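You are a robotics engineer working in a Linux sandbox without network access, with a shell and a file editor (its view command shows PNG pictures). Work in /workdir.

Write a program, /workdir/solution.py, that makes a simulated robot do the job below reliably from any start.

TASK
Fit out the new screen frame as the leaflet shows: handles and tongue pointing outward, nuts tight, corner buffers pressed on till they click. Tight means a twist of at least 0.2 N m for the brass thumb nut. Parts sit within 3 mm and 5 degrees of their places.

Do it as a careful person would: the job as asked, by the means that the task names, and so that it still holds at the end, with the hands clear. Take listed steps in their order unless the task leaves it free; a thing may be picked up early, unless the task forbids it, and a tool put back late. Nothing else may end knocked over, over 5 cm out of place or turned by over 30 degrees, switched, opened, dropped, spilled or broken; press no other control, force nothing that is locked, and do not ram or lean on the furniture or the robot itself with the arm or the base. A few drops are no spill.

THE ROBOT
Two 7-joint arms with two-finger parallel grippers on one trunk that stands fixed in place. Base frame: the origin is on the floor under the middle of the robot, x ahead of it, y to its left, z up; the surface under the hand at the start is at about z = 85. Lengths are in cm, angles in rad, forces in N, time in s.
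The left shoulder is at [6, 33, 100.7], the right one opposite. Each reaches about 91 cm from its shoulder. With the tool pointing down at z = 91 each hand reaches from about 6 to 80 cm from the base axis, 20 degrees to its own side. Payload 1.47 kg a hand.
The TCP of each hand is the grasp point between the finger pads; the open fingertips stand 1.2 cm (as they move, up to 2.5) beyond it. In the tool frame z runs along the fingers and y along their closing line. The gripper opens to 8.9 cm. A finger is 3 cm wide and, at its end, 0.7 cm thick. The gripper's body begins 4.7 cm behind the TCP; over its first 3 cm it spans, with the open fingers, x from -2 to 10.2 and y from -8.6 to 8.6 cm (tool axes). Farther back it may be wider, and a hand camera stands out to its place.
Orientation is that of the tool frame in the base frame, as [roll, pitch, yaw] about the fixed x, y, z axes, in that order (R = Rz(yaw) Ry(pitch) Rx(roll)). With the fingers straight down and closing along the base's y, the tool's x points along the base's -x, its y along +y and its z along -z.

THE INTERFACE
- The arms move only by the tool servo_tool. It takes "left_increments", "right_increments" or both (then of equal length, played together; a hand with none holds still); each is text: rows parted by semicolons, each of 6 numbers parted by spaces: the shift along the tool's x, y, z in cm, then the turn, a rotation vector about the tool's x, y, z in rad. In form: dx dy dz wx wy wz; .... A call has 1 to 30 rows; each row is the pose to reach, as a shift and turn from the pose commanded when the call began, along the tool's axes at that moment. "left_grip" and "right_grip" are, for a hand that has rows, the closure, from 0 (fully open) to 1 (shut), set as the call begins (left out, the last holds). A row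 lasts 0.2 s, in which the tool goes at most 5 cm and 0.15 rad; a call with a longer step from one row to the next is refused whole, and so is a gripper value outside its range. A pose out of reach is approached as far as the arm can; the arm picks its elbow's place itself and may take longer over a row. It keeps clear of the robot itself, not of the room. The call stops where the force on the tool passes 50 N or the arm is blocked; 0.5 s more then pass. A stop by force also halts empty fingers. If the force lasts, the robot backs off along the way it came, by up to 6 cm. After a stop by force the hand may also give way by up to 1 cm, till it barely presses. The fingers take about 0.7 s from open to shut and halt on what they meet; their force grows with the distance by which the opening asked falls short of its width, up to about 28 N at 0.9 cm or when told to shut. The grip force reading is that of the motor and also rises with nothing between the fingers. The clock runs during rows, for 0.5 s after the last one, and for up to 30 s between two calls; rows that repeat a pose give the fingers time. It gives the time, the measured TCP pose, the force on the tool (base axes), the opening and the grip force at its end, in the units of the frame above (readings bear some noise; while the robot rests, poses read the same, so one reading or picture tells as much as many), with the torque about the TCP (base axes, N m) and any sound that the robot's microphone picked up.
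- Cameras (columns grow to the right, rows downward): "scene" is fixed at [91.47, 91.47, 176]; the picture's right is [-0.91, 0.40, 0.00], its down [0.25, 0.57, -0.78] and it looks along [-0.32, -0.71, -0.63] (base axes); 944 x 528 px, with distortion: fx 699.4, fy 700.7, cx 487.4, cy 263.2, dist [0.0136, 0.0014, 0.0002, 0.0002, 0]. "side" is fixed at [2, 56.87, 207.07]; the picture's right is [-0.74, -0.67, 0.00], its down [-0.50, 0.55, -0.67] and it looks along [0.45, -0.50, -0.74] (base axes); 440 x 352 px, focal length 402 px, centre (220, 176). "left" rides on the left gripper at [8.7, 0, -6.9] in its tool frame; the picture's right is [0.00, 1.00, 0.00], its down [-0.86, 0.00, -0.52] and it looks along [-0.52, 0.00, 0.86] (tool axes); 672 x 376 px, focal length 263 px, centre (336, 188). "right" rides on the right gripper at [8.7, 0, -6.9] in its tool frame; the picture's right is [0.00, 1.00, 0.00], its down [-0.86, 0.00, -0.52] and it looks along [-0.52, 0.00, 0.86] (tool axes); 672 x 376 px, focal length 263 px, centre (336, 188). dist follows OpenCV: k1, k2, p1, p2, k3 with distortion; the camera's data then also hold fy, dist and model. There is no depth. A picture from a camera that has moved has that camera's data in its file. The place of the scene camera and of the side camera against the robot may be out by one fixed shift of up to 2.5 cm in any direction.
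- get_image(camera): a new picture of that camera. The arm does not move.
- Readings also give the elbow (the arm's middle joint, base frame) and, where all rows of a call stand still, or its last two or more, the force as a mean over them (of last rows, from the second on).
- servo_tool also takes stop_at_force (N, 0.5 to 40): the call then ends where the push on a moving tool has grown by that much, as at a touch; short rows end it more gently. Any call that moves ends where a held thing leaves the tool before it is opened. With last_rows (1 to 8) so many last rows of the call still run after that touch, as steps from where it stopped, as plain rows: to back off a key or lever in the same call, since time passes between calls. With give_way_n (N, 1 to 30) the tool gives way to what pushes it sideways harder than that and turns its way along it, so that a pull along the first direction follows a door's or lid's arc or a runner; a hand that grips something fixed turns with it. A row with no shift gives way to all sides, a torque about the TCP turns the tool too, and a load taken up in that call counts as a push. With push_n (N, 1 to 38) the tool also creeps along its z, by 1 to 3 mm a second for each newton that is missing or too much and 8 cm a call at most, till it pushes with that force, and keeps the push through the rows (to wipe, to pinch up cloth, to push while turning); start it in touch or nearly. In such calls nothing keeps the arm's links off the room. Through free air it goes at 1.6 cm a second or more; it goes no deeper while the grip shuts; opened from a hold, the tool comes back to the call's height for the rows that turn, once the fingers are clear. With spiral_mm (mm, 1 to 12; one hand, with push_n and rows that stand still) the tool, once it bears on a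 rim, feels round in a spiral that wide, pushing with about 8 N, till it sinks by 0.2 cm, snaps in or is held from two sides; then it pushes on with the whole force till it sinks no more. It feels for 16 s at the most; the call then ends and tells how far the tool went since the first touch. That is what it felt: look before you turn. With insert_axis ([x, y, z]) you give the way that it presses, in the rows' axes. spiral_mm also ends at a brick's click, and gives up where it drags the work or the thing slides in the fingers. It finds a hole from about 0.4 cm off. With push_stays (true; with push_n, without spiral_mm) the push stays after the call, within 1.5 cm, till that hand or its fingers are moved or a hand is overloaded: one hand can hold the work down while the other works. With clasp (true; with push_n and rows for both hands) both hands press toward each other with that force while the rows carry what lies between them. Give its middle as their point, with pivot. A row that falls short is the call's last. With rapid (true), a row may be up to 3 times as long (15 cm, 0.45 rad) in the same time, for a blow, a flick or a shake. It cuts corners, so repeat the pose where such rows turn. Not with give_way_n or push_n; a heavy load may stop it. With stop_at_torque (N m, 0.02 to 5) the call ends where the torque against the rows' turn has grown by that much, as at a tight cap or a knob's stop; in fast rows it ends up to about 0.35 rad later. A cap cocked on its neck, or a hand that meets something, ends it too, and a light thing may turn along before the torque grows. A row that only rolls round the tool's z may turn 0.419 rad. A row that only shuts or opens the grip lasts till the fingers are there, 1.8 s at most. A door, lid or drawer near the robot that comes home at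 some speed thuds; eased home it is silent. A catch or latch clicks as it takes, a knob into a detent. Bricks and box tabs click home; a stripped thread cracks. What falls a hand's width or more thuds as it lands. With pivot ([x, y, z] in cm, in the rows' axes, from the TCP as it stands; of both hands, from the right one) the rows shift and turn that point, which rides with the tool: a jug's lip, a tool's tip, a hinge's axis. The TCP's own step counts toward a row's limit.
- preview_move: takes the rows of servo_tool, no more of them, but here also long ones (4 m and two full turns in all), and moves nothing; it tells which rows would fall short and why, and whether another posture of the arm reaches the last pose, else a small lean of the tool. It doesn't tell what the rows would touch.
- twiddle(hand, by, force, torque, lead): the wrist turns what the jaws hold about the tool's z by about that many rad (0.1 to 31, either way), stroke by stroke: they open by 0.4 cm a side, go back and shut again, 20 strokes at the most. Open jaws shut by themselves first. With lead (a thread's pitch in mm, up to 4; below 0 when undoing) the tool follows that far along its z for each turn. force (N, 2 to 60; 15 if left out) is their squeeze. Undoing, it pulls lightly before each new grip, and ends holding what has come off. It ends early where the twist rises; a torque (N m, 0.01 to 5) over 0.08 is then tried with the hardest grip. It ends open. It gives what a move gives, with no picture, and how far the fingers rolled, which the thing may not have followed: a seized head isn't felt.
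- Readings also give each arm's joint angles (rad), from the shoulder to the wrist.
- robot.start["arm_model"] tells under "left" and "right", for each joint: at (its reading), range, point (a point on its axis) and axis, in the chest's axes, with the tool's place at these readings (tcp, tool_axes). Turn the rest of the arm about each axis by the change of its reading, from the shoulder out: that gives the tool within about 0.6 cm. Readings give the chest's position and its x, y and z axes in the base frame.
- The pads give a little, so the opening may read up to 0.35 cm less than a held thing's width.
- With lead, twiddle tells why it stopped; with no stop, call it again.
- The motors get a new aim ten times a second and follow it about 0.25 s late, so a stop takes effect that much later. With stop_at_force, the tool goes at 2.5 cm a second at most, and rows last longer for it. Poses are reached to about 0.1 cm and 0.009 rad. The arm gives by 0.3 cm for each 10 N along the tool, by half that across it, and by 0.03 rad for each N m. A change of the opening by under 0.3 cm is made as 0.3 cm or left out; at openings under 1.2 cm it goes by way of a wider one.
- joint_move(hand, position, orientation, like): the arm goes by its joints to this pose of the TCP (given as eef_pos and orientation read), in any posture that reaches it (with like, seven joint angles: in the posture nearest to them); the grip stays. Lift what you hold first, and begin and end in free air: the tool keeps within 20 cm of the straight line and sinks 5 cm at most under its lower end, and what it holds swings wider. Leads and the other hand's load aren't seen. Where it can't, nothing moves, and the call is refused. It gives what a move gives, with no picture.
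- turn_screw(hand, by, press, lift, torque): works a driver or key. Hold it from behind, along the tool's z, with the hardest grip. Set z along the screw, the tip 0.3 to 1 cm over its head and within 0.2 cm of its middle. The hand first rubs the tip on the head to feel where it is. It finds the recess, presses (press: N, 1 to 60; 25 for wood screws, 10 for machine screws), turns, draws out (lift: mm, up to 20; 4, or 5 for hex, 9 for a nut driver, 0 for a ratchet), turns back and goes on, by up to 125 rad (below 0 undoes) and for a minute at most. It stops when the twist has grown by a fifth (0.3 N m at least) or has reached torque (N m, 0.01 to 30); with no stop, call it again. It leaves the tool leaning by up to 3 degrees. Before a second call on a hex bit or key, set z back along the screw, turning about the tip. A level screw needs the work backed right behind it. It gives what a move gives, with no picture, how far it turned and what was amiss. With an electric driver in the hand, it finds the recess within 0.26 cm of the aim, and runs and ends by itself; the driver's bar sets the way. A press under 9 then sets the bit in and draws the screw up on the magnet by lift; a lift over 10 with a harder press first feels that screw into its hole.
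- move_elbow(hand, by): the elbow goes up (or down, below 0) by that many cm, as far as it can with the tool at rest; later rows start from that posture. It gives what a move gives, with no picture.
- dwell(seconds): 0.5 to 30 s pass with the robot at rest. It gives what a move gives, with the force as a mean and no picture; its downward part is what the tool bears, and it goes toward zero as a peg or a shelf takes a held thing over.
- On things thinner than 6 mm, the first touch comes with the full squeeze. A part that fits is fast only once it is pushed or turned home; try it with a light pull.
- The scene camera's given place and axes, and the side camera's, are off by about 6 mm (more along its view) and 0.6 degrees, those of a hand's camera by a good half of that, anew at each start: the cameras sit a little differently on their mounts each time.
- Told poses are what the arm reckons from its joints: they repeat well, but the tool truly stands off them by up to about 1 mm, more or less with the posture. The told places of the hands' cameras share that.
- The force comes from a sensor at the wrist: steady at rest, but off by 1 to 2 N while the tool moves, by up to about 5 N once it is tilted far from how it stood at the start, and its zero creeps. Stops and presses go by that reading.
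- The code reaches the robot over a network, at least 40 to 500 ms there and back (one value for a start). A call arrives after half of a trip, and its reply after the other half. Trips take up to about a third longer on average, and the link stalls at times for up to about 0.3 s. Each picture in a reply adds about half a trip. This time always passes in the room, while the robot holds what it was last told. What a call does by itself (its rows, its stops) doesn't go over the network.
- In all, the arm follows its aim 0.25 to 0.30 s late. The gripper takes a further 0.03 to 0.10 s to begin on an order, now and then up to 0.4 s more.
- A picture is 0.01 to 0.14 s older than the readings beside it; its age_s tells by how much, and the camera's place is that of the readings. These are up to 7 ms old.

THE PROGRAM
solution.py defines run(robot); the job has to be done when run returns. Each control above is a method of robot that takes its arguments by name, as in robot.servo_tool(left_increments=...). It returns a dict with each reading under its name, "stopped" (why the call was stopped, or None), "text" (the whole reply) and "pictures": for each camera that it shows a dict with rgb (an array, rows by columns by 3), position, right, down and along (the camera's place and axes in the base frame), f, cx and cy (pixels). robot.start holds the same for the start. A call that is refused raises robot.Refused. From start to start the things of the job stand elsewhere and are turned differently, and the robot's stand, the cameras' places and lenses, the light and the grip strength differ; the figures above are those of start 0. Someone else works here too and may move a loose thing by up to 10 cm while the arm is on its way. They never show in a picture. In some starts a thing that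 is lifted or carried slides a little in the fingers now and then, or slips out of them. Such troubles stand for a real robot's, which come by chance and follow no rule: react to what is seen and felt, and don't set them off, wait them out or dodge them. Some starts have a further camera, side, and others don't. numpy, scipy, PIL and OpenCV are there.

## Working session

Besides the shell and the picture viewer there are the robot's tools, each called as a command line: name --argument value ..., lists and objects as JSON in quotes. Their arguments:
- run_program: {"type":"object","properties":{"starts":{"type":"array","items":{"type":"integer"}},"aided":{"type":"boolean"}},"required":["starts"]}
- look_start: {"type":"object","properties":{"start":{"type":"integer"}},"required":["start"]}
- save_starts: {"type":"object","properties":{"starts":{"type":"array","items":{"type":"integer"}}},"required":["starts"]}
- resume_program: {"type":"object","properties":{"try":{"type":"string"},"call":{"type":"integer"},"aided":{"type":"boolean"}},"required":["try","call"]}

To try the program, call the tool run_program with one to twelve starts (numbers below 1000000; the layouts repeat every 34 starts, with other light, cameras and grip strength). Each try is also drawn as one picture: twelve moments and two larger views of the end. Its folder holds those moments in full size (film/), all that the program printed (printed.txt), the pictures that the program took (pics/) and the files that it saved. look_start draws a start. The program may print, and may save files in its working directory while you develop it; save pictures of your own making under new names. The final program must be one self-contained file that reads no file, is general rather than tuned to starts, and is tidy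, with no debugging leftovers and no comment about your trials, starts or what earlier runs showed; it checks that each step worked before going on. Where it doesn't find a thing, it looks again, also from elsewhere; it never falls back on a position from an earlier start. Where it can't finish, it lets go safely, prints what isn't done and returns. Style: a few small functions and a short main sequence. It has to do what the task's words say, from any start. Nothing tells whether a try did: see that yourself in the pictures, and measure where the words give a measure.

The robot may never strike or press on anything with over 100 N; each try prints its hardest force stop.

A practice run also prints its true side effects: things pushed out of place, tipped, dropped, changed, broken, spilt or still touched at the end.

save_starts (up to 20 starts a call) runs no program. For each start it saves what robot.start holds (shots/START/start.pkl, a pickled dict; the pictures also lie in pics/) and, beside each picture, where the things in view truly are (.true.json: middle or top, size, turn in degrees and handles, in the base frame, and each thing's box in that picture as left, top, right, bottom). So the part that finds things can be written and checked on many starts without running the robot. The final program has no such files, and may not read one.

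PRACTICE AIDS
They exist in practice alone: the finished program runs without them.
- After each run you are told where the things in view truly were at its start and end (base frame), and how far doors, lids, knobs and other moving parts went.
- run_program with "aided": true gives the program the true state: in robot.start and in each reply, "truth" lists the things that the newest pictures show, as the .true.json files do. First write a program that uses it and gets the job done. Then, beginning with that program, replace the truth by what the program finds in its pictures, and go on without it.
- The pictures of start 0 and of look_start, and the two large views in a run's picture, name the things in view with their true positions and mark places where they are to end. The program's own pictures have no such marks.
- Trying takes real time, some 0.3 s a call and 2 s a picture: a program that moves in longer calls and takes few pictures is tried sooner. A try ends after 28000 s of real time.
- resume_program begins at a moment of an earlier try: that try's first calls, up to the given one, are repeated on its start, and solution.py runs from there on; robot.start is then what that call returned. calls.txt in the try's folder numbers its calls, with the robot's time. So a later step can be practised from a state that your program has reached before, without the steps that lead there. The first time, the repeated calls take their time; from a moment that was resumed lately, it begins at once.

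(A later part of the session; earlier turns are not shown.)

run_program --starts '[14,24,25,26,27,28,29,30,31,32]' --aided true

```text
start 14: the program crashed; ended at 12 s after 4 calls; force stops 0; side effects: none; picture: runs/019_start14/film.png
truly, at the start (base frame, cm): screen handle middle [74.0, 32.5, 87.6], turned -90.0 degrees; screen handle middle [74.0, 22.2, 87.6], turned -90.0 degrees; register tongue middle [75.8, -25.0, 86.8], turned 180.0 degrees; brass thumb nut middle [67.0, -19.0, 87.0], turned -90.0 degrees; brass thumb nut middle [67.0, -25.0, 87.0], turned -90.0 degrees; brass thumb nut middle [67.0, -31.0, 87.0], turned -90.0 degrees; corner buffer middle [61.0, 34.5, 87.8], turned -90.0 degrees; corner buffer middle [61.0, -19.0, 87.8], turned -90.0 degrees; corner buffer middle [61.0, -25.0, 87.8], turned -90.0 degrees; corner buffer middle [61.0, -31.0, 87.8], turned -90.0 degrees; front panel of the first station middle [42.7, -68.2, 85.0], its own corners [[38.8, -52.5, 85.0], [38.4, -82.5, 85.0], [49.0, -84.9, 85.0], [50.2, -53.1, 85.0]], 100% lying open; first near wing screw middle [18.8, -69.6, 87.5], turned to 0.0 degrees (shut 0.0, open 180.0); first near register stop middle [19.2, -69.6, 84.3], slid to 0.0 (shut -4.0, open 4.0); middle panel of the first station middle [58.9, -69.7, 85.0], its own corners [[55.0, -54.2, 85.0], [54.7, -84.0, 85.0], [65.1, -86.0, 85.0], [66.4, -55.0, 85.0]], 100% lying open; screen parts board middle [65.0, 1.0, 86.0], turned -90.0 degrees; new screen frame middle [67.5, 1.0, 88.3], turned -90.0 degrees
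truly, at the end (base frame, cm): screen handle middle [74.0, 32.5, 87.6], turned -90.0 degrees; screen handle middle [74.0, 22.2, 87.6], turned -90.0 degrees; register tongue middle [75.8, -25.0, 86.8], turned 180.0 degrees; brass thumb nut middle [67.0, -19.0, 87.0], turned -90.0 degrees; brass thumb nut middle [67.0, -25.0, 87.0], turned -90.0 degrees; brass thumb nut middle [67.0, -31.0, 87.0], turned -90.0 degrees; corner buffer middle [61.0, 34.5, 87.8], turned -90.0 degrees; corner buffer middle [61.0, -19.0, 87.8], turned -90.0 degrees; corner buffer middle [61.0, -25.0, 87.8], turned -90.0 degrees; corner buffer middle [61.0, -31.0, 87.8], turned -90.0 degrees; screen parts board middle [65.0, 1.0, 86.0], turned -90.0 degrees; new screen frame middle [67.5, 1.0, 88.3], turned -90.0 degrees; front panel of the first station middle [42.7, -68.2, 85.0], its own corners [[38.8, -52.5, 85.0], [38.4, -82.5, 85.0], [49.0, -84.9, 85.0], [50.2, -53.1, 85.0]], 100% lying open; screen leaflet middle [98.5, 7.2, 98.3], turned -90.0 degrees; first near wing screw middle [18.8, -69.6, 87.5], turned to 0.0 degrees (shut 0.0, open 180.0); middle panel of the first station middle [58.9, -69.7, 85.0], its own corners [[55.0, -54.2, 85.0], [54.7, -84.0, 85.0], [65.1, -86.0, 85.0], [66.4, -55.0, 85.0]], 100% lying open
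truly, parts that move: first near wing screw turns from 0 (shut) to 180 (open) degrees: 0 at the start, 0 to 0 on the way, 0 at the end; first near register stop slides from -40 (shut) to 40 (open) mm: 0 at the start, 0 to 0 on the way, 0 at the end
Traceback (most recent call last):
  File "solution.py", line 817, in run
    try: _run(robot)
         ~~~~^^^^^^^
  File "solution.py", line 755, in run
    bench.find_frame()
    ~~~~~~~~~~~~~~~~^^
  File "solution.py", line 521, in find_frame
    frame = spot_frame(self.nearest(point).look_at(point, 16, lean))
                       ~~~~~~~~~~~~~~~~~~~~~~~~~~~^^^^^^^^^^^^^^^^^
  File "solution.py", line 486, in look_at
    return self.look()
           ~~~~~~~~~^^
  File "solution.py", line 780, in _look
    rep=self.robot.get_image(camera=self.side); pic=dict(rep['pictures'][self.side]); _N[0]+=1; _read(self,rep)
                                                                                                ~~~~~^^^^^^^^^^
  File "solution.py", line 401, in read
    self.width, self.force = reply[self.side + "_grip_width"], np.array(reply[self.side + "_wrist_force"])
                             ~~~~~^^^^^^^^^^^^^^^^^^^^^^^^^^^
KeyError: 'left_grip_width'

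start 24: the program crashed; ended at 11 s after 4 calls; force stops 0; side effects: none; picture: runs/019_start24/film.png
truly, at the start (base frame, cm): screen handle middle [74.0, 32.5, 87.6], turned -90.0 degrees; screen handle middle [74.0, 22.2, 87.6], turned -90.0 degrees; register tongue middle [75.8, -25.0, 86.8], turned 180.0 degrees; brass thumb nut middle [67.0, -19.0, 87.0], turned -90.0 degrees; brass thumb nut middle [67.0, -25.0, 87.0], turned -90.0 degrees; brass thumb nut middle [67.0, -31.0, 87.0], turned -90.0 degrees; corner buffer middle [61.0, 34.5, 87.8], turned -90.0 degrees; corner buffer middle [61.0, -19.0, 87.8], turned -90.0 degrees; corner buffer middle [61.0, -25.0, 87.8], turned -90.0 degrees; corner buffer middle [61.0, -31.0, 87.8], turned -90.0 degrees; small squeegee middle [53.7, 57.0, 88.4], turned -90.0 degrees; front panel of the first station middle [42.7, -68.2, 85.0], its own corners [[38.8, -52.5, 85.0], [38.4, -82.5, 85.0], [49.0, -84.9, 85.0], [50.2, -53.1, 85.0]], 100% lying open; first near wing screw middle [18.8, -69.6, 87.5], turned to 0.0 degrees (shut 0.0, open 180.0); first near register stop middle [19.2, -69.6, 84.3], slid to 0.0 (shut -4.0, open 4.0); middle panel of the first station middle [58.9, -69.7, 85.0], its own corners [[55.0, -54.2, 85.0], [54.7, -84.0, 85.0], [65.1, -86.0, 85.0], [66.4, -55.0, 85.0]], 100% lying open
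truly, at the end (base frame, cm): screen handle middle [74.0, 32.5, 87.6], turned -90.0 degrees; screen handle middle [74.0, 22.2, 87.6], turned -90.0 degrees; register tongue middle [75.8, -25.0, 86.8], turned 180.0 degrees; brass thumb nut middle [67.0, -19.0, 87.0], turned -90.0 degrees; brass thumb nut middle [67.0, -25.0, 87.0], turned -90.0 degrees; brass thumb nut middle [67.0, -31.0, 87.0], turned -90.0 degrees; corner buffer middle [61.0, 34.5, 87.8], turned -90.0 degrees; corner buffer middle [61.0, -19.0, 87.8], turned -90.0 degrees; corner buffer middle [61.0, -25.0, 87.8], turned -90.0 degrees; corner buffer middle [61.0, -31.0, 87.8], turned -90.0 degrees; screen parts board middle [65.0, 1.0, 86.0], turned -90.0 degrees; new screen frame middle [67.5, 1.0, 88.3], turned -90.0 degrees; front panel of the first station middle [42.7, -68.2, 85.0], its own corners [[38.8, -52.5, 85.0], [38.4, -82.5, 85.0], [49.0, -84.9, 85.0], [50.2, -53.1, 85.0]], 100% lying open; screen leaflet middle [99.2, 4.8, 98.3], turned -91.0 degrees; first near wing screw middle [18.8, -69.6, 87.5], turned to 0.0 degrees (shut 0.0, open 180.0); middle panel of the first station middle [58.9, -69.7, 85.0], its own corners [[55.0, -54.2, 85.0], [54.7, -84.0, 85.0], [65.1, -86.0, 85.0], [66.4, -55.0, 85.0]], 100% lying open
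truly, parts that move: first near wing screw turns from 0 (shut) to 180 (open) degrees: 0 at the start, 0 to 0 on the way, 0 at the end; first near register stop slides from -40 (shut) to 40 (open) mm: 0 at the start, 0 to 0 on the way, 0 at the end
Traceback (most recent call last):
  File "solution.py", line 817, in run
    try: _run(robot)
         ~~~~^^^^^^^
  File "solution.py", line 755, in run
    bench.find_frame()
    ~~~~~~~~~~~~~~~~^^
  File "solution.py", line 521, in find_frame
    frame = spot_frame(self.nearest(point).look_at(point, 16, lean))
                       ~~~~~~~~~~~~~~~~~~~~~~~~~~~^^^^^^^^^^^^^^^^^
  File "solution.py", line 486, in look_at
    return self.look()
           ~~~~~~~~~^^
  File "solution.py", line 780, in _look
    rep=self.robot.get_image(camera=self.side); pic=dict(rep['pictures'][self.side]); _N[0]+=1; _read(self,rep)
                                                                                                ~~~~~^^^^^^^^^^
  File "solution.py", line 401, in read
    self.width, self.force = reply[self.side + "_grip_width"], np.array(reply[self.side + "_wrist_force"])
                             ~~~~~^^^^^^^^^^^^^^^^^^^^^^^^^^^
KeyError: 'left_grip_width'

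start 25: the program crashed; ended at 13 s after 4 calls; force stops 0; side effects: none; picture: runs/019_start25/film.png
truly, at the start (base frame, cm): screen handle middle [74.0, 32.5, 87.6], turned -90.0 degrees; screen handle middle [74.0, 22.2, 87.6], turned -90.0 degrees; register tongue middle [75.8, -25.0, 86.8], turned 180.0 degrees; brass thumb nut middle [67.0, -19.0, 87.0], turned -90.0 degrees; brass thumb nut middle [67.0, -25.0, 87.0], turned -90.0 degrees; brass thumb nut middle [67.0, -31.0, 87.0], turned -90.0 degrees; corner buffer middle [61.0, 34.5, 87.8], turned -90.0 degrees; corner buffer middle [61.0, -19.0, 87.8], turned -90.0 degrees; corner buffer middle [61.0, -25.0, 87.8], turned -90.0 degrees; corner buffer middle [61.0, -31.0, 87.8], turned -90.0 degrees; front panel of the first station middle [42.7, -68.2, 85.0], its own corners [[38.8, -52.5, 85.0], [38.4, -82.5, 85.0], [49.0, -84.9, 85.0], [50.2, -53.1, 85.0]], 100% lying open; first near wing screw middle [18.8, -69.6, 87.5], turned to 0.0 degrees (shut 0.0, open 180.0); first near register stop middle [19.2, -69.6, 84.3], slid to 0.0 (shut -4.0, open 4.0); middle panel of the first station middle [58.9, -69.7, 85.0], its own corners [[55.0, -54.2, 85.0], [54.7, -84.0, 85.0], [65.1, -86.0, 85.0], [66.4, -55.0, 85.0]], 100% lying open
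truly, at the end (base frame, cm): screen handle middle [74.0, 32.5, 87.6], turned -90.0 degrees; screen handle middle [74.0, 22.2, 87.6], turned -90.0 degrees; register tongue middle [75.8, -25.0, 86.8], turned 180.0 degrees; brass thumb nut middle [67.0, -19.0, 87.0], turned -90.0 degrees; corner buffer middle [61.0, 34.5, 87.8], turned -90.0 degrees; corner buffer middle [61.0, -19.0, 87.8], turned -90.0 degrees; corner buffer middle [61.0, -25.0, 87.8], turned -90.0 degrees; corner buffer middle [61.0, -31.0, 87.8], turned -90.0 degrees; screen parts board middle [65.0, 1.0, 86.0], turned -90.0 degrees; new screen frame middle [67.5, 1.0, 88.3], turned -90.0 degrees; front panel of the first station middle [42.7, -68.2, 85.0], its own corners [[38.8, -52.5, 85.0], [38.4, -82.5, 85.0], [49.0, -84.9, 85.0], [50.2, -53.1, 85.0]], 100% lying open; screen leaflet middle [95.5, 12.2, 98.3], turned -96.0 degrees; first near wing screw middle [18.8, -69.6, 87.5], turned to 0.0 degrees (shut 0.0, open 180.0); middle panel of the first station middle [58.9, -69.7, 85.0], its own corners [[55.0, -54.2, 85.0], [54.7, -84.0, 85.0], [65.1, -86.0, 85.0], [66.4, -55.0, 85.0]], 100% lying open; first near register stop middle [19.2, -69.6, 84.3], slid to 0.0 (shut -4.0, open 4.0)
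truly, parts that move: first near wing screw turns from 0 (shut) to 180 (open) degrees: 0 at the start, 0 to 0 on the way, 0 at the end; first near register stop slides from -40 (shut) to 40 (open) mm: 0 at the start, 0 to 0 on the way, 0 at the end
Traceback (most recent call last):
  File "solution.py", line 817, in run
    try: _run(robot)
         ~~~~^^^^^^^
  File "solution.py", line 755, in run
    bench.find_frame()
    ~~~~~~~~~~~~~~~~^^
  File "solution.py", line 521, in find_frame
    frame = spot_frame(self.nearest(point).look_at(point, 16, lean))
                       ~~~~~~~~~~~~~~~~~~~~~~~~~~~^^^^^^^^^^^^^^^^^
  File "solution.py", line 486, in look_at
    return self.look()
           ~~~~~~~~~^^
  File "solution.py", line 780, in _look
    rep=self.robot.get_image(camera=self.side); pic=dict(rep['pictures'][self.side]); _N[0]+=1; _read(self,rep)
                                                                                                ~~~~~^^^^^^^^^^
  File "solution.py", line 401, in read
    self.width, self.force = reply[self.side + "_grip_width"], np.array(reply[self.side + "_wrist_force"])
                             ~~~~~^^^^^^^^^^^^^^^^^^^^^^^^^^^
KeyError: 'left_grip_width'

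start 26: the program crashed; ended at 10 s after 4 calls; force stops 0; side effects: none; picture: runs/019_start26/film.png
truly, at the start (base frame, cm): screen handle middle [74.0, 32.5, 87.6], turned -90.0 degrees; screen handle middle [74.0, 22.2, 87.6], turned -90.0 degrees; register tongue middle [75.8, -25.0, 86.8], turned 180.0 degrees; brass thumb nut middle [67.0, -19.0, 87.0], turned -90.0 degrees; brass thumb nut middle [67.0, -25.0, 87.0], turned -90.0 degrees; brass thumb nut middle [67.0, -31.0, 87.0], turned -90.0 degrees; corner buffer middle [61.0, 34.5, 87.8], turned -90.0 degrees; corner buffer middle [61.0, -19.0, 87.8], turned -90.0 degrees; corner buffer middle [61.0, -25.0, 87.8], turned -90.0 degrees; corner buffer middle [61.0, -31.0, 87.8], turned -90.0 degrees; front panel of the first station middle [42.7, -68.2, 85.0], its own corners [[38.8, -52.5, 85.0], [38.4, -82.5, 85.0], [49.0, -84.9, 85.0], [50.2, -53.1, 85.0]], 100% lying open; first near wing screw middle [18.8, -69.6, 87.5], turned to 0.0 degrees (shut 0.0, open 180.0); small squeegee middle [53.7, 57.0, 88.4], turned -90.0 degrees; first near register stop middle [19.2, -69.6, 84.3], slid to 0.0 (shut -4.0, open 4.0); middle panel of the first station middle [58.9, -69.7, 85.0], its own corners [[55.0, -54.2, 85.0], [54.7, -84.0, 85.0], [65.1, -86.0, 85.0], [66.4, -55.0, 85.0]], 100% lying open
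truly, at the end (base frame, cm): screen handle middle [74.0, 32.5, 87.6], turned -90.0 degrees; screen handle middle [74.0, 22.2, 87.6], turned -90.0 degrees; register tongue middle [75.8, -25.0, 86.8], turned 180.0 degrees; brass thumb nut middle [67.0, -19.0, 87.0], turned -90.0 degrees; brass thumb nut middle [67.0, -25.0, 87.0], turned -90.0 degrees; brass thumb nut middle [67.0, -31.0, 87.0], turned -90.0 degrees; corner buffer middle [61.0, 34.5, 87.8], turned -90.0 degrees; corner buffer middle [61.0, -19.0, 87.8], turned -90.0 degrees; corner buffer middle [61.0, -25.0, 87.8], turned -90.0 degrees; corner buffer middle [61.0, -31.0, 87.8], turned -90.0 degrees; screen parts board middle [65.0, 1.0, 86.0], turned -90.0 degrees; new screen frame middle [67.5, 1.0, 88.3], turned -90.0 degrees; screen leaflet middle [93.8, 6.9, 98.3], turned -94.0 degrees; front panel of the first station middle [42.7, -68.2, 85.0], its own corners [[38.8, -52.5, 85.0], [38.4, -82.5, 85.0], [49.0, -84.9, 85.0], [50.2, -53.1, 85.0]], 100% lying open; first near wing screw middle [18.8, -69.6, 87.5], turned to 0.0 degrees (shut 0.0, open 180.0); middle panel of the first station middle [58.9, -69.7, 85.0], its own corners [[55.0, -54.2, 85.0], [54.7, -84.0, 85.0], [65.1, -86.0, 85.0], [66.4, -55.0, 85.0]], 100% lying open
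truly, parts that move: first near wing screw turns from 0 (shut) to 180 (open) degrees: 0 at the start, 0 to 0 on the way, 0 at the end; first near register stop slides from -40 (shut) to 40 (open) mm: 0 at the start, 0 to 0 on the way, 0 at the end
Traceback (most recent call last):
  File "solution.py", line 817, in run
    try: _run(robot)
         ~~~~^^^^^^^
  File "solution.py", line 755, in run
    bench.find_frame()
    ~~~~~~~~~~~~~~~~^^
  File "solution.py", line 521, in find_frame
    frame = spot_frame(self.nearest(point).look_at(point, 16, lean))
                       ~~~~~~~~~~~~~~~~~~~~~~~~~~~^^^^^^^^^^^^^^^^^
  File "solution.py", line 486, in look_at
    return self.look()
           ~~~~~~~~~^^
  File "solution.py", line 780, in _look
    rep=self.robot.get_image(camera=self.side); pic=dict(rep['pictures'][self.side]); _N[0]+=1; _read(self,rep)
                                                                                                ~~~~~^^^^^^^^^^
  File "solution.py", line 401, in read
    self.width, self.force = reply[self.side + "_grip_width"], np.array(reply[self.side + "_wrist_force"])
                             ~~~~~^^^^^^^^^^^^^^^^^^^^^^^^^^^
KeyError: 'left_grip_width'

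start 27: the program crashed; ended at 12 s after 4 calls; force stops 0; side effects: none; picture: runs/019_start27/film.png
truly, at the start (base frame, cm): screen handle middle [74.0, 32.5, 87.6], turned -90.0 degrees; screen handle middle [74.0, 22.2, 87.6], turned -90.0 degrees; register tongue middle [75.8, -25.0, 86.8], turned 180.0 degrees; brass thumb nut middle [67.0, -19.0, 87.0], turned -90.0 degrees; brass thumb nut middle [67.0, -25.0, 87.0], turned -90.0 degrees; brass thumb nut middle [67.0, -31.0, 87.0], turned -90.0 degrees; corner buffer middle [61.0, 34.5, 87.8], turned -90.0 degrees; corner buffer middle [61.0, -19.0, 87.8], turned -90.0 degrees; corner buffer middle [61.0, -25.0, 87.8], turned -90.0 degrees; corner buffer middle [61.0, -31.0, 87.8], turned -90.0 degrees; small squeegee middle [53.7, 57.0, 88.4], turned -90.0 degrees; front panel of the first station middle [42.7, -68.2, 85.0], its own corners [[38.8, -52.5, 85.0], [38.4, -82.5, 85.0], [49.0, -84.9, 85.0], [50.2, -53.1, 85.0]], 100% lying open; first near wing screw middle [18.8, -69.6, 87.5], turned to 0.0 degrees (shut 0.0, open 180.0); first near register stop middle [19.2, -69.6, 84.3], slid to 0.0 (shut -4.0, open 4.0); middle panel of the first station middle [58.9, -69.7, 85.0], its own corners [[55.0, -54.2, 85.0], [54.7, -84.0, 85.0], [65.1, -86.0, 85.0], [66.4, -55.0, 85.0]], 100% lying open; sample screen middle [72.5, 57.0, 86.3], turned -90.0 degrees
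truly, at the end (base frame, cm): screen handle middle [74.0, 32.5, 87.6], turned -90.0 degrees; screen handle middle [74.0, 22.2, 87.6], turned -90.0 degrees; register tongue middle [75.8, -25.0, 86.8], turned 180.0 degrees; brass thumb nut middle [67.0, -19.0, 87.0], turned -90.0 degrees; brass thumb nut middle [67.0, -25.0, 87.0], turned -90.0 degrees; brass thumb nut middle [67.0, -31.0, 87.0], turned -90.0 degrees; corner buffer middle [61.0, 34.5, 87.8], turned -90.0 degrees; corner buffer middle [61.0, -19.0, 87.8], turned -90.0 degrees; corner buffer middle [61.0, -25.0, 87.8], turned -90.0 degrees; corner buffer middle [61.0, -31.0, 87.8], turned -90.0 degrees; screen parts board middle [65.0, 1.0, 86.0], turned -90.0 degrees; new screen frame middle [67.5, 1.0, 88.3], turned -90.0 degrees; front panel of the first station middle [42.7, -68.2, 85.0], its own corners [[38.8, -52.5, 85.0], [38.4, -82.5, 85.0], [49.0, -84.9, 85.0], [50.2, -53.1, 85.0]], 100% lying open; screen leaflet middle [96.4, 13.0, 98.3], turned -83.0 degrees; first near wing screw middle [18.8, -69.6, 87.5], turned to 0.0 degrees (shut 0.0, open 180.0); middle panel of the first station middle [58.9, -69.7, 85.0], its own corners [[55.0, -54.2, 85.0], [54.7, -84.0, 85.0], [65.1, -86.0, 85.0], [66.4, -55.0, 85.0]], 100% lying open
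truly, parts that move: first near wing screw turns from 0 (shut) to 180 (open) degrees: 0 at the start, 0 to 0 on the way, 0 at the end; first near register stop slides from -40 (shut) to 40 (open) mm: 0 at the start, 0 to 0 on the way, 0 at the end
Traceback (most recent call last):
  File "solution.py", line 817, in run
    try: _run(robot)
         ~~~~^^^^^^^
  File "solution.py", line 755, in run
    bench.find_frame()
    ~~~~~~~~~~~~~~~~^^
  File "solution.py", line 521, in find_frame
    frame = spot_frame(self.nearest(point).look_at(point, 16, lean))
                       ~~~~~~~~~~~~~~~~~~~~~~~~~~~^^^^^^^^^^^^^^^^^
  File "solution.py", line 486, in look_at
    return self.look()
           ~~~~~~~~~^^
  File "solution.py", line 780, in _look
    rep=self.robot.get_image(camera=self.side); pic=dict(rep['pictures'][self.side]); _N[0]+=1; _read(self,rep)
                                                                                                ~~~~~^^^^^^^^^^
  File "solution.py", line 401, in read
    self.width, self.force = reply[self.side + "_grip_width"], np.array(reply[self.side + "_wrist_force"])
                             ~~~~~^^^^^^^^^^^^^^^^^^^^^^^^^^^
KeyError: 'left_grip_width'

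start 28: the program crashed; ended at 12 s after 4 calls; force stops 0; side effects: none; picture: runs/019_start28/film.png
truly, at the start (base frame, cm): screen handle middle [74.0, 32.5, 87.6], turned -90.0 degrees; screen handle middle [74.0, 22.2, 87.6], turned -90.0 degrees; register tongue middle [75.8, -25.0, 86.8], turned 180.0 degrees; brass thumb nut middle [67.0, -19.0, 87.0], turned -90.0 degrees; brass thumb nut middle [67.0, -25.0, 87.0], turned -90.0 degrees; brass thumb nut middle [67.0, -31.0, 87.0], turned -90.0 degrees; corner buffer middle [61.0, 34.5, 87.8], turned -90.0 degrees; corner buffer middle [61.0, -19.0, 87.8], turned -90.0 degrees; corner buffer middle [61.0, -25.0, 87.8], turned -90.0 degrees; corner buffer middle [61.0, -31.0, 87.8], turned -90.0 degrees; screen parts board middle [65.0, 1.0, 86.0], turned -90.0 degrees; new screen frame middle [67.5, 1.0, 88.3], turned -90.0 degrees
truly, at the end (base frame, cm): screen handle middle [74.0, 32.5, 87.6], turned -90.0 degrees; screen handle middle [74.0, 22.2, 87.6], turned -90.0 degrees; register tongue middle [75.8, -25.0, 86.8], turned 180.0 degrees; brass thumb nut middle [67.0, -19.0, 87.0], turned -90.0 degrees; brass thumb nut middle [67.0, -25.0, 87.0], turned -90.0 degrees; brass thumb nut middle [67.0, -31.0, 87.0], turned -90.0 degrees; corner buffer middle [61.0, 34.5, 87.8], turned -90.0 degrees; corner buffer middle [61.0, -19.0, 87.8], turned -90.0 degrees; corner buffer middle [61.0, -25.0, 87.8], turned -90.0 degrees; corner buffer middle [61.0, -31.0, 87.8], turned -90.0 degrees; screen parts board middle [65.0, 1.0, 86.0], turned -90.0 degrees; new screen frame middle [67.5, 1.0, 88.3], turned -90.0 degrees; screen leaflet middle [95.8, 5.9, 98.3], turned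 -99.0 degrees; front panel of the first station middle [42.7, -68.2, 85.0], its own corners [[38.8, -52.5, 85.0], [38.4, -82.5, 85.0], [49.0, -84.9, 85.0], [50.2, -53.1, 85.0]], 100% lying open; first near wing screw middle [18.8, -69.6, 87.5], turned to 0.0 degrees (shut 0.0, open 180.0); middle panel of the first station middle [58.9, -69.7, 85.0], its own corners [[55.0, -54.2, 85.0], [54.7, -84.0, 85.0], [65.1, -86.0, 85.0], [66.4, -55.0, 85.0]], 100% lying open
truly, parts that move: first near register stop slides from -40 (shut) to 40 (open) mm: 0 at the start, 0 to 0 on the way, 0 at the end; first near wing screw turns from 0 (shut) to 180 (open) degrees: 0 at the start, 0 to 0 on the way, 0 at the end
Traceback (most recent call last):
  File "solution.py", line 817, in run
    try: _run(robot)
         ~~~~^^^^^^^
  File "solution.py", line 755, in run
    bench.find_frame()
    ~~~~~~~~~~~~~~~~^^
  File "solution.py", line 521, in find_frame
    frame = spot_frame(self.nearest(point).look_at(point, 16, lean))
                       ~~~~~~~~~~~~~~~~~~~~~~~~~~~^^^^^^^^^^^^^^^^^
  File "solution.py", line 486, in look_at
    return self.look()
           ~~~~~~~~~^^
  File "solution.py", line 780, in _look
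    rep=self.robot.get_image(camera=self.side); pic=dict(rep['pictures'][self.side]); _N[0]+=1; _read(self,rep)
                                                                                                ~~~~~^^^^^^^^^^
  File "solution.py", line 401, in read
    self.width, self.force = reply[self.side + "_grip_width"], np.array(reply[self.side + "_wrist_force"])
                             ~~~~~^^^^^^^^^^^^^^^^^^^^^^^^^^^
KeyError: 'left_grip_width'

start 29: the program crashed; ended at 10 s after 4 calls; force stops 0; side effects: none; picture: runs/019_start29/film.png
truly, at the start (base frame, cm): screen handle middle [74.0, 32.5, 87.6], turned -90.0 degrees; screen handle middle [74.0, 22.2, 87.6], turned -90.0 degrees; register tongue middle [75.8, -25.0, 86.8], turned 180.0 degrees; brass thumb nut middle [67.0, -19.0, 87.0], turned -90.0 degrees; brass thumb nut middle [67.0, -25.0, 87.0], turned -90.0 degrees; brass thumb nut middle [67.0, -31.0, 87.0], turned -90.0 degrees; corner buffer middle [61.0, 34.5, 87.8], turned -90.0 degrees; corner buffer middle [61.0, -19.0, 87.8], turned -90.0 degrees; corner buffer middle [61.0, -25.0, 87.8], turned -90.0 degrees; corner buffer middle [61.0, -31.0, 87.8], turned -90.0 degrees; front panel of the first station middle [42.7, -68.2, 85.0], its own corners [[38.8, -52.5, 85.0], [38.4, -82.5, 85.0], [49.0, -84.9, 85.0], [50.2, -53.1, 85.0]], 100% lying open; first near wing screw middle [18.8, -69.6, 87.5], turned to 0.0 degrees (shut 0.0, open 180.0); first near register stop middle [19.2, -69.6, 84.3], slid to 0.0 (shut -4.0, open 4.0); middle panel of the first station middle [58.9, -69.7, 85.0], its own corners [[55.0, -54.2, 85.0], [54.7, -84.0, 85.0], [65.1, -86.0, 85.0], [66.4, -55.0, 85.0]],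 100% lying open
truly, at the end (base frame, cm): screen handle middle [74.0, 32.5, 87.6], turned -90.0 degrees; screen handle middle [74.0, 22.2, 87.6], turned -90.0 degrees; register tongue middle [75.8, -25.0, 86.8], turned 180.0 degrees; brass thumb nut middle [67.0, -19.0, 87.0], turned -90.0 degrees; brass thumb nut middle [67.0, -25.0, 87.0], turned -90.0 degrees; brass thumb nut middle [67.0, -31.0, 87.0], turned -90.0 degrees; corner buffer middle [61.0, 34.5, 87.8], turned -90.0 degrees; corner buffer middle [61.0, -19.0, 87.8], turned -90.0 degrees; corner buffer middle [61.0, -25.0, 87.8], turned -90.0 degrees; corner buffer middle [61.0, -31.0, 87.8], turned -90.0 degrees; screen parts board middle [65.0, 1.0, 86.0], turned -90.0 degrees; new screen frame middle [67.5, 1.0, 88.3], turned -90.0 degrees; front panel of the first station middle [42.7, -68.2, 85.0], its own corners [[38.8, -52.5, 85.0], [38.4, -82.5, 85.0], [49.0, -84.9, 85.0], [50.2, -53.1, 85.0]], 100% lying open; screen leaflet middle [96.7, 9.6, 98.3], turned -81.0 degrees; first near wing screw middle [18.8, -69.6, 87.5], turned to 0.0 degrees (shut 0.0, open 180.0); middle panel of the first station middle [58.9, -69.7, 85.0], its own corners [[55.0, -54.2, 85.0], [54.7, -84.0, 85.0], [65.1, -86.0, 85.0], [66.4, -55.0, 85.0]], 100% lying open
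truly, parts that move: first near wing screw turns from 0 (shut) to 180 (open) degrees: 0 at the start, 0 to 0 on the way, 0 at the end; first near register stop slides from -40 (shut) to 40 (open) mm: 0 at the start, 0 to 0 on the way, 0 at the end
Traceback (most recent call last):
  File "solution.py", line 817, in run
    try: _run(robot)
         ~~~~^^^^^^^
  File "solution.py", line 755, in run
    bench.find_frame()
    ~~~~~~~~~~~~~~~~^^
  File "solution.py", line 521, in find_frame
    frame = spot_frame(self.nearest(point).look_at(point, 16, lean))
                       ~~~~~~~~~~~~~~~~~~~~~~~~~~~^^^^^^^^^^^^^^^^^
  File "solution.py", line 486, in look_at
    return self.look()
           ~~~~~~~~~^^
  File "solution.py", line 780, in _look
    rep=self.robot.get_image(camera=self.side); pic=dict(rep['pictures'][self.side]); _N[0]+=1; _read(self,rep)
                                                                                                ~~~~~^^^^^^^^^^
  File "solution.py", line 401, in read
    self.width, self.force = reply[self.side + "_grip_width"], np.array(reply[self.side + "_wrist_force"])
                             ~~~~~^^^^^^^^^^^^^^^^^^^^^^^^^^^
KeyError: 'left_grip_width'

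start 30: the program crashed; ended at 11 s after 4 calls; force stops 0; side effects: none; picture: runs/019_start30/film.png
truly, at the start (base frame, cm): screen handle middle [74.0, 32.5, 87.6], turned -90.0 degrees; screen handle middle [74.0, 22.2, 87.6], turned -90.0 degrees; register tongue middle [75.8, -25.0, 86.8], turned 180.0 degrees; brass thumb nut middle [67.0, -19.0, 87.0], turned -90.0 degrees; brass thumb nut middle [67.0, -25.0, 87.0], turned -90.0 degrees; brass thumb nut middle [67.0, -31.0, 87.0], turned -90.0 degrees; corner buffer middle [61.0, 34.5, 87.8], turned -90.0 degrees; corner buffer middle [61.0, -19.0, 87.8], turned -90.0 degrees; corner buffer middle [61.0, -25.0, 87.8], turned -90.0 degrees; corner buffer middle [61.0, -31.0, 87.8], turned -90.0 degrees; front panel of the first station middle [42.7, -68.2, 85.0], its own corners [[38.8, -52.5, 85.0], [38.4, -82.5, 85.0], [49.0, -84.9, 85.0], [50.2, -53.1, 85.0]], 100% lying open; first near wing screw middle [18.8, -69.6, 87.5], turned to 0.0 degrees (shut 0.0, open 180.0); first near register stop middle [19.2, -69.6, 84.3], slid to 0.0 (shut -4.0, open 4.0); middle panel of the first station middle [58.9, -69.7, 85.0], its own corners [[55.0, -54.2, 85.0], [54.7, -84.0, 85.0], [65.1, -86.0, 85.0], [66.4, -55.0, 85.0]], 100% lying open; screen parts board middle [65.0, 1.0, 86.0], turned -90.0 degrees; new screen frame middle [67.5, 1.0, 88.3], turned -90.0 degrees
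truly, at the end (base frame, cm): screen handle middle [74.0, 32.5, 87.6], turned -90.0 degrees; screen handle middle [74.0, 22.2, 87.6], turned -90.0 degrees; register tongue middle [75.8, -25.0, 86.8], turned 180.0 degrees; brass thumb nut middle [67.0, -19.0, 87.0], turned -90.0 degrees; brass thumb nut middle [67.0, -25.0, 87.0], turned -90.0 degrees; brass thumb nut middle [67.0, -31.0, 87.0], turned -90.0 degrees; corner buffer middle [61.0, 34.5, 87.8], turned -90.0 degrees; corner buffer middle [61.0, -19.0, 87.8], turned -90.0 degrees; corner buffer middle [61.0, -25.0, 87.8], turned -90.0 degrees; corner buffer middle [61.0, -31.0, 87.8], turned -90.0 degrees; screen parts board middle [65.0, 1.0, 86.0], turned -90.0 degrees; new screen frame middle [67.5, 1.0, 88.3], turned -90.0 degrees; front panel of the first station middle [42.7, -68.2, 85.0], its own corners [[38.8, -52.5, 85.0], [38.4, -82.5, 85.0], [49.0, -84.9, 85.0], [50.2, -53.1, 85.0]], 100% lying open; screen leaflet middle [97.4, 12.6, 98.3], turned -87.0 degrees; first near wing screw middle [18.8, -69.6, 87.5], turned to 0.0 degrees (shut 0.0, open 180.0); middle panel of the first station middle [58.9, -69.7, 85.0], its own corners [[55.0, -54.2, 85.0], [54.7, -84.0, 85.0], [65.1, -86.0, 85.0], [66.4, -55.0, 85.0]], 100% lying open
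truly, parts that move: first near wing screw turns from 0 (shut) to 180 (open) degrees: 0 at the start, 0 to 0 on the way, 0 at the end; first near register stop slides from -40 (shut) to 40 (open) mm: 0 at the start, 0 to 0 on the way, 0 at the end
Traceback (most recent call last):
  File "solution.py", line 817, in run
    try: _run(robot)
         ~~~~^^^^^^^
  File "solution.py", line 755, in run
    bench.find_frame()
    ~~~~~~~~~~~~~~~~^^
  File "solution.py", line 521, in find_frame
    frame = spot_frame(self.nearest(point).look_at(point, 16, lean))
                       ~~~~~~~~~~~~~~~~~~~~~~~~~~~^^^^^^^^^^^^^^^^^
  File "solution.py", line 486, in look_at
    return self.look()
           ~~~~~~~~~^^
  File "solution.py", line 780, in _look
    rep=self.robot.get_image(camera=self.side); pic=dict(rep['pictures'][self.side]); _N[0]+=1; _read(self,rep)
                                                                                                ~~~~~^^^^^^^^^^
  File "solution.py", line 401, in read
    self.width, self.force = reply[self.side + "_grip_width"], np.array(reply[self.side + "_wrist_force"])
                             ~~~~~^^^^^^^^^^^^^^^^^^^^^^^^^^^
KeyError: 'left_grip_width'

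start 31: the program crashed; ended at 12 s after 4 calls; force stops 0; side effects: none; picture: runs/019_start31/film.png
truly, at the start (base frame, cm): screen handle middle [74.0, 32.5, 87.6], turned -90.0 degrees; screen handle middle [74.0, 22.2, 87.6], turned -90.0 degrees; register tongue middle [75.8, -25.0, 86.8], turned 180.0 degrees; brass thumb nut middle [67.0, -19.0, 87.0], turned -90.0 degrees; brass thumb nut middle [67.0, -25.0, 87.0], turned -90.0 degrees; brass thumb nut middle [67.0, -31.0, 87.0], turned -90.0 degrees; corner buffer middle [61.0, 34.5, 87.8], turned -90.0 degrees; corner buffer middle [61.0, -19.0, 87.8], turned -90.0 degrees; corner buffer middle [61.0, -25.0, 87.8], turned -90.0 degrees; corner buffer middle [61.0, -31.0, 87.8], turned -90.0 degrees; front panel of the first station middle [42.7, -68.2, 85.0], its own corners [[38.8, -52.5, 85.0], [38.4, -82.5, 85.0], [49.0, -84.9, 85.0], [50.2, -53.1, 85.0]], 100% lying open; first near register stop middle [19.2, -69.6, 84.3], slid to 0.0 (shut -4.0, open 4.0); middle panel of the first station middle [58.9, -69.7, 85.0], its own corners [[55.0, -54.2, 85.0], [54.7, -84.0, 85.0], [65.1, -86.0, 85.0], [66.4, -55.0, 85.0]], 100% lying open
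truly, at the end (base frame, cm): screen handle middle [74.0, 32.5, 87.6], turned -90.0 degrees; screen handle middle [74.0, 22.2, 87.6], turned -90.0 degrees; register tongue middle [75.8, -25.0, 86.8], turned 180.0 degrees; brass thumb nut middle [67.0, -19.0, 87.0], turned -90.0 degrees; brass thumb nut middle [67.0, -25.0, 87.0], turned -90.0 degrees; brass thumb nut middle [67.0, -31.0, 87.0], turned -90.0 degrees; corner buffer middle [61.0, 34.5, 87.8], turned -90.0 degrees; corner buffer middle [61.0, -19.0, 87.8], turned -90.0 degrees; corner buffer middle [61.0, -25.0, 87.8], turned -90.0 degrees; corner buffer middle [61.0, -31.0, 87.8], turned -90.0 degrees; screen parts board middle [65.0, 1.0, 86.0], turned -90.0 degrees; new screen frame middle [67.5, 1.0, 88.3], turned -90.0 degrees; front panel of the first station middle [42.7, -68.2, 85.0], its own corners [[38.8, -52.5, 85.0], [38.4, -82.5, 85.0], [49.0, -84.9, 85.0], [50.2, -53.1, 85.0]], 100% lying open; screen leaflet middle [97.3, 11.7, 98.3], turned -96.0 degrees; first near wing screw middle [18.8, -69.6, 87.5], turned to 0.0 degrees (shut 0.0, open 180.0); middle panel of the first station middle [58.9, -69.7, 85.0], its own corners [[55.0, -54.2, 85.0], [54.7, -84.0, 85.0], [65.1, -86.0, 85.0], [66.4, -55.0, 85.0]], 100% lying open
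truly, parts that move: first near register stop slides from -40 (shut) to 40 (open) mm: 0 at the start, 0 to 0 on the way, 0 at the end; first near wing screw turns from 0 (shut) to 180 (open) degrees: 0 at the start, 0 to 0 on the way, 0 at the end
Traceback (most recent call last):
  File "solution.py", line 817, in run
    try: _run(robot)
         ~~~~^^^^^^^
  File "solution.py", line 755, in run
    bench.find_frame()
    ~~~~~~~~~~~~~~~~^^
  File "solution.py", line 521, in find_frame
    frame = spot_frame(self.nearest(point).look_at(point, 16, lean))
                       ~~~~~~~~~~~~~~~~~~~~~~~~~~~^^^^^^^^^^^^^^^^^
  File "solution.py", line 486, in look_at
    return self.look()
           ~~~~~~~~~^^
  File "solution.py", line 780, in _look
    rep=self.robot.get_image(camera=self.side); pic=dict(rep['pictures'][self.side]); _N[0]+=1; _read(self,rep)
                                                                                                ~~~~~^^^^^^^^^^
  File "solution.py", line 401, in read
    self.width, self.force = reply[self.side + "_grip_width"], np.array(reply[self.side + "_wrist_force"])
                             ~~~~~^^^^^^^^^^^^^^^^^^^^^^^^^^^
KeyError: 'left_grip_width'

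start 32: the program crashed; ended at 12 s after 4 calls; force stops 0; side effects: none; picture: runs/019_start32/film.png
truly, at the start (base frame, cm): screen handle middle [74.0, 32.5, 87.6], turned -90.0 degrees; screen handle middle [74.0, 22.2, 87.6], turned -90.0 degrees; register tongue middle [75.8, -25.0, 86.8], turned 180.0 degrees; brass thumb nut middle [67.0, -19.0, 87.0], turned -90.0 degrees; brass thumb nut middle [67.0, -25.0, 87.0], turned -90.0 degrees; brass thumb nut middle [67.0, -31.0, 87.0], turned -90.0 degrees; corner buffer middle [61.0, 34.5, 87.8], turned -90.0 degrees; corner buffer middle [61.0, -19.0, 87.8], turned -90.0 degrees; corner buffer middle [61.0, -25.0, 87.8], turned -90.0 degrees; corner buffer middle [61.0, -31.0, 87.8], turned -90.0 degrees; screen parts board middle [65.0, 1.0, 86.0], turned -90.0 degrees; new screen frame middle [67.5, 1.0, 88.3], turned -90.0 degrees
truly, at the end (base frame, cm): screen handle middle [74.0, 32.5, 87.6], turned -90.0 degrees; screen handle middle [74.0, 22.2, 87.6], turned -90.0 degrees; register tongue middle [75.8, -25.0, 86.8], turned 180.0 degrees; brass thumb nut middle [67.0, -19.0, 87.0], turned -90.0 degrees; brass thumb nut middle [67.0, -25.0, 87.0], turned -90.0 degrees; brass thumb nut middle [67.0, -31.0, 87.0], turned -90.0 degrees; corner buffer middle [61.0, 34.5, 87.8], turned -90.0 degrees; corner buffer middle [61.0, -19.0, 87.8], turned -90.0 degrees; corner buffer middle [61.0, -25.0, 87.8], turned -90.0 degrees; corner buffer middle [61.0, -31.0, 87.8], turned -90.0 degrees; screen parts board middle [65.0, 1.0, 86.0], turned -90.0 degrees; new screen frame middle [67.5, 1.0, 88.3], turned -90.0 degrees; front panel of the first station middle [42.7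, -68.2, 85.0], its own corners [[38.8, -52.5, 85.0], [38.4, -82.5, 85.0], [49.0, -84.9, 85.0], [50.2, -53.1, 85.0]], 100% lying open; screen leaflet middle [95.2, 14.6, 98.3], turned -98.0 degrees; first near wing screw middle [18.8, -69.6, 87.5], turned to 0.0 degrees (shut 0.0, open 180.0); middle panel of the first station middle [58.9, -69.7, 85.0], its own corners [[55.0, -54.2, 85.0], [54.7, -84.0, 85.0], [65.1, -86.0, 85.0], [66.4, -55.0, 85.0]], 100% lying open
truly, parts that move: first near wing screw turns from 0 (shut) to 180 (open) degrees: 0 at the start, 0 to 0 on the way, 0 at the end; first near register stop slides from -40 (shut) to 40 (open) mm: 0 at the start, 0 to 0 on the way, 0 at the end
Traceback (most recent call last):
  File "solution.py", line 817, in run
    try: _run(robot)
         ~~~~^^^^^^^
  File "solution.py", line 755, in run
    bench.find_frame()
    ~~~~~~~~~~~~~~~~^^
  File "solution.py", line 521, in find_frame
    frame = spot_frame(self.nearest(point).look_at(point, 16, lean))
                       ~~~~~~~~~~~~~~~~~~~~~~~~~~~^^^^^^^^^^^^^^^^^
  File "solution.py", line 486, in look_at
    return self.look()
           ~~~~~~~~~^^
  File "solution.py", line 780, in _look
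    rep=self.robot.get_image(camera=self.side); pic=dict(rep['pictures'][self.side]); _N[0]+=1; _read(self,rep)
                                                                                                ~~~~~^^^^^^^^^^
  File "solution.py", line 401, in read
    self.width, self.force = reply[self.side + "_grip_width"], np.array(reply[self.side + "_wrist_force"])
                             ~~~~~^^^^^^^^^^^^^^^^^^^^^^^^^^^
KeyError: 'left_grip_width'
```

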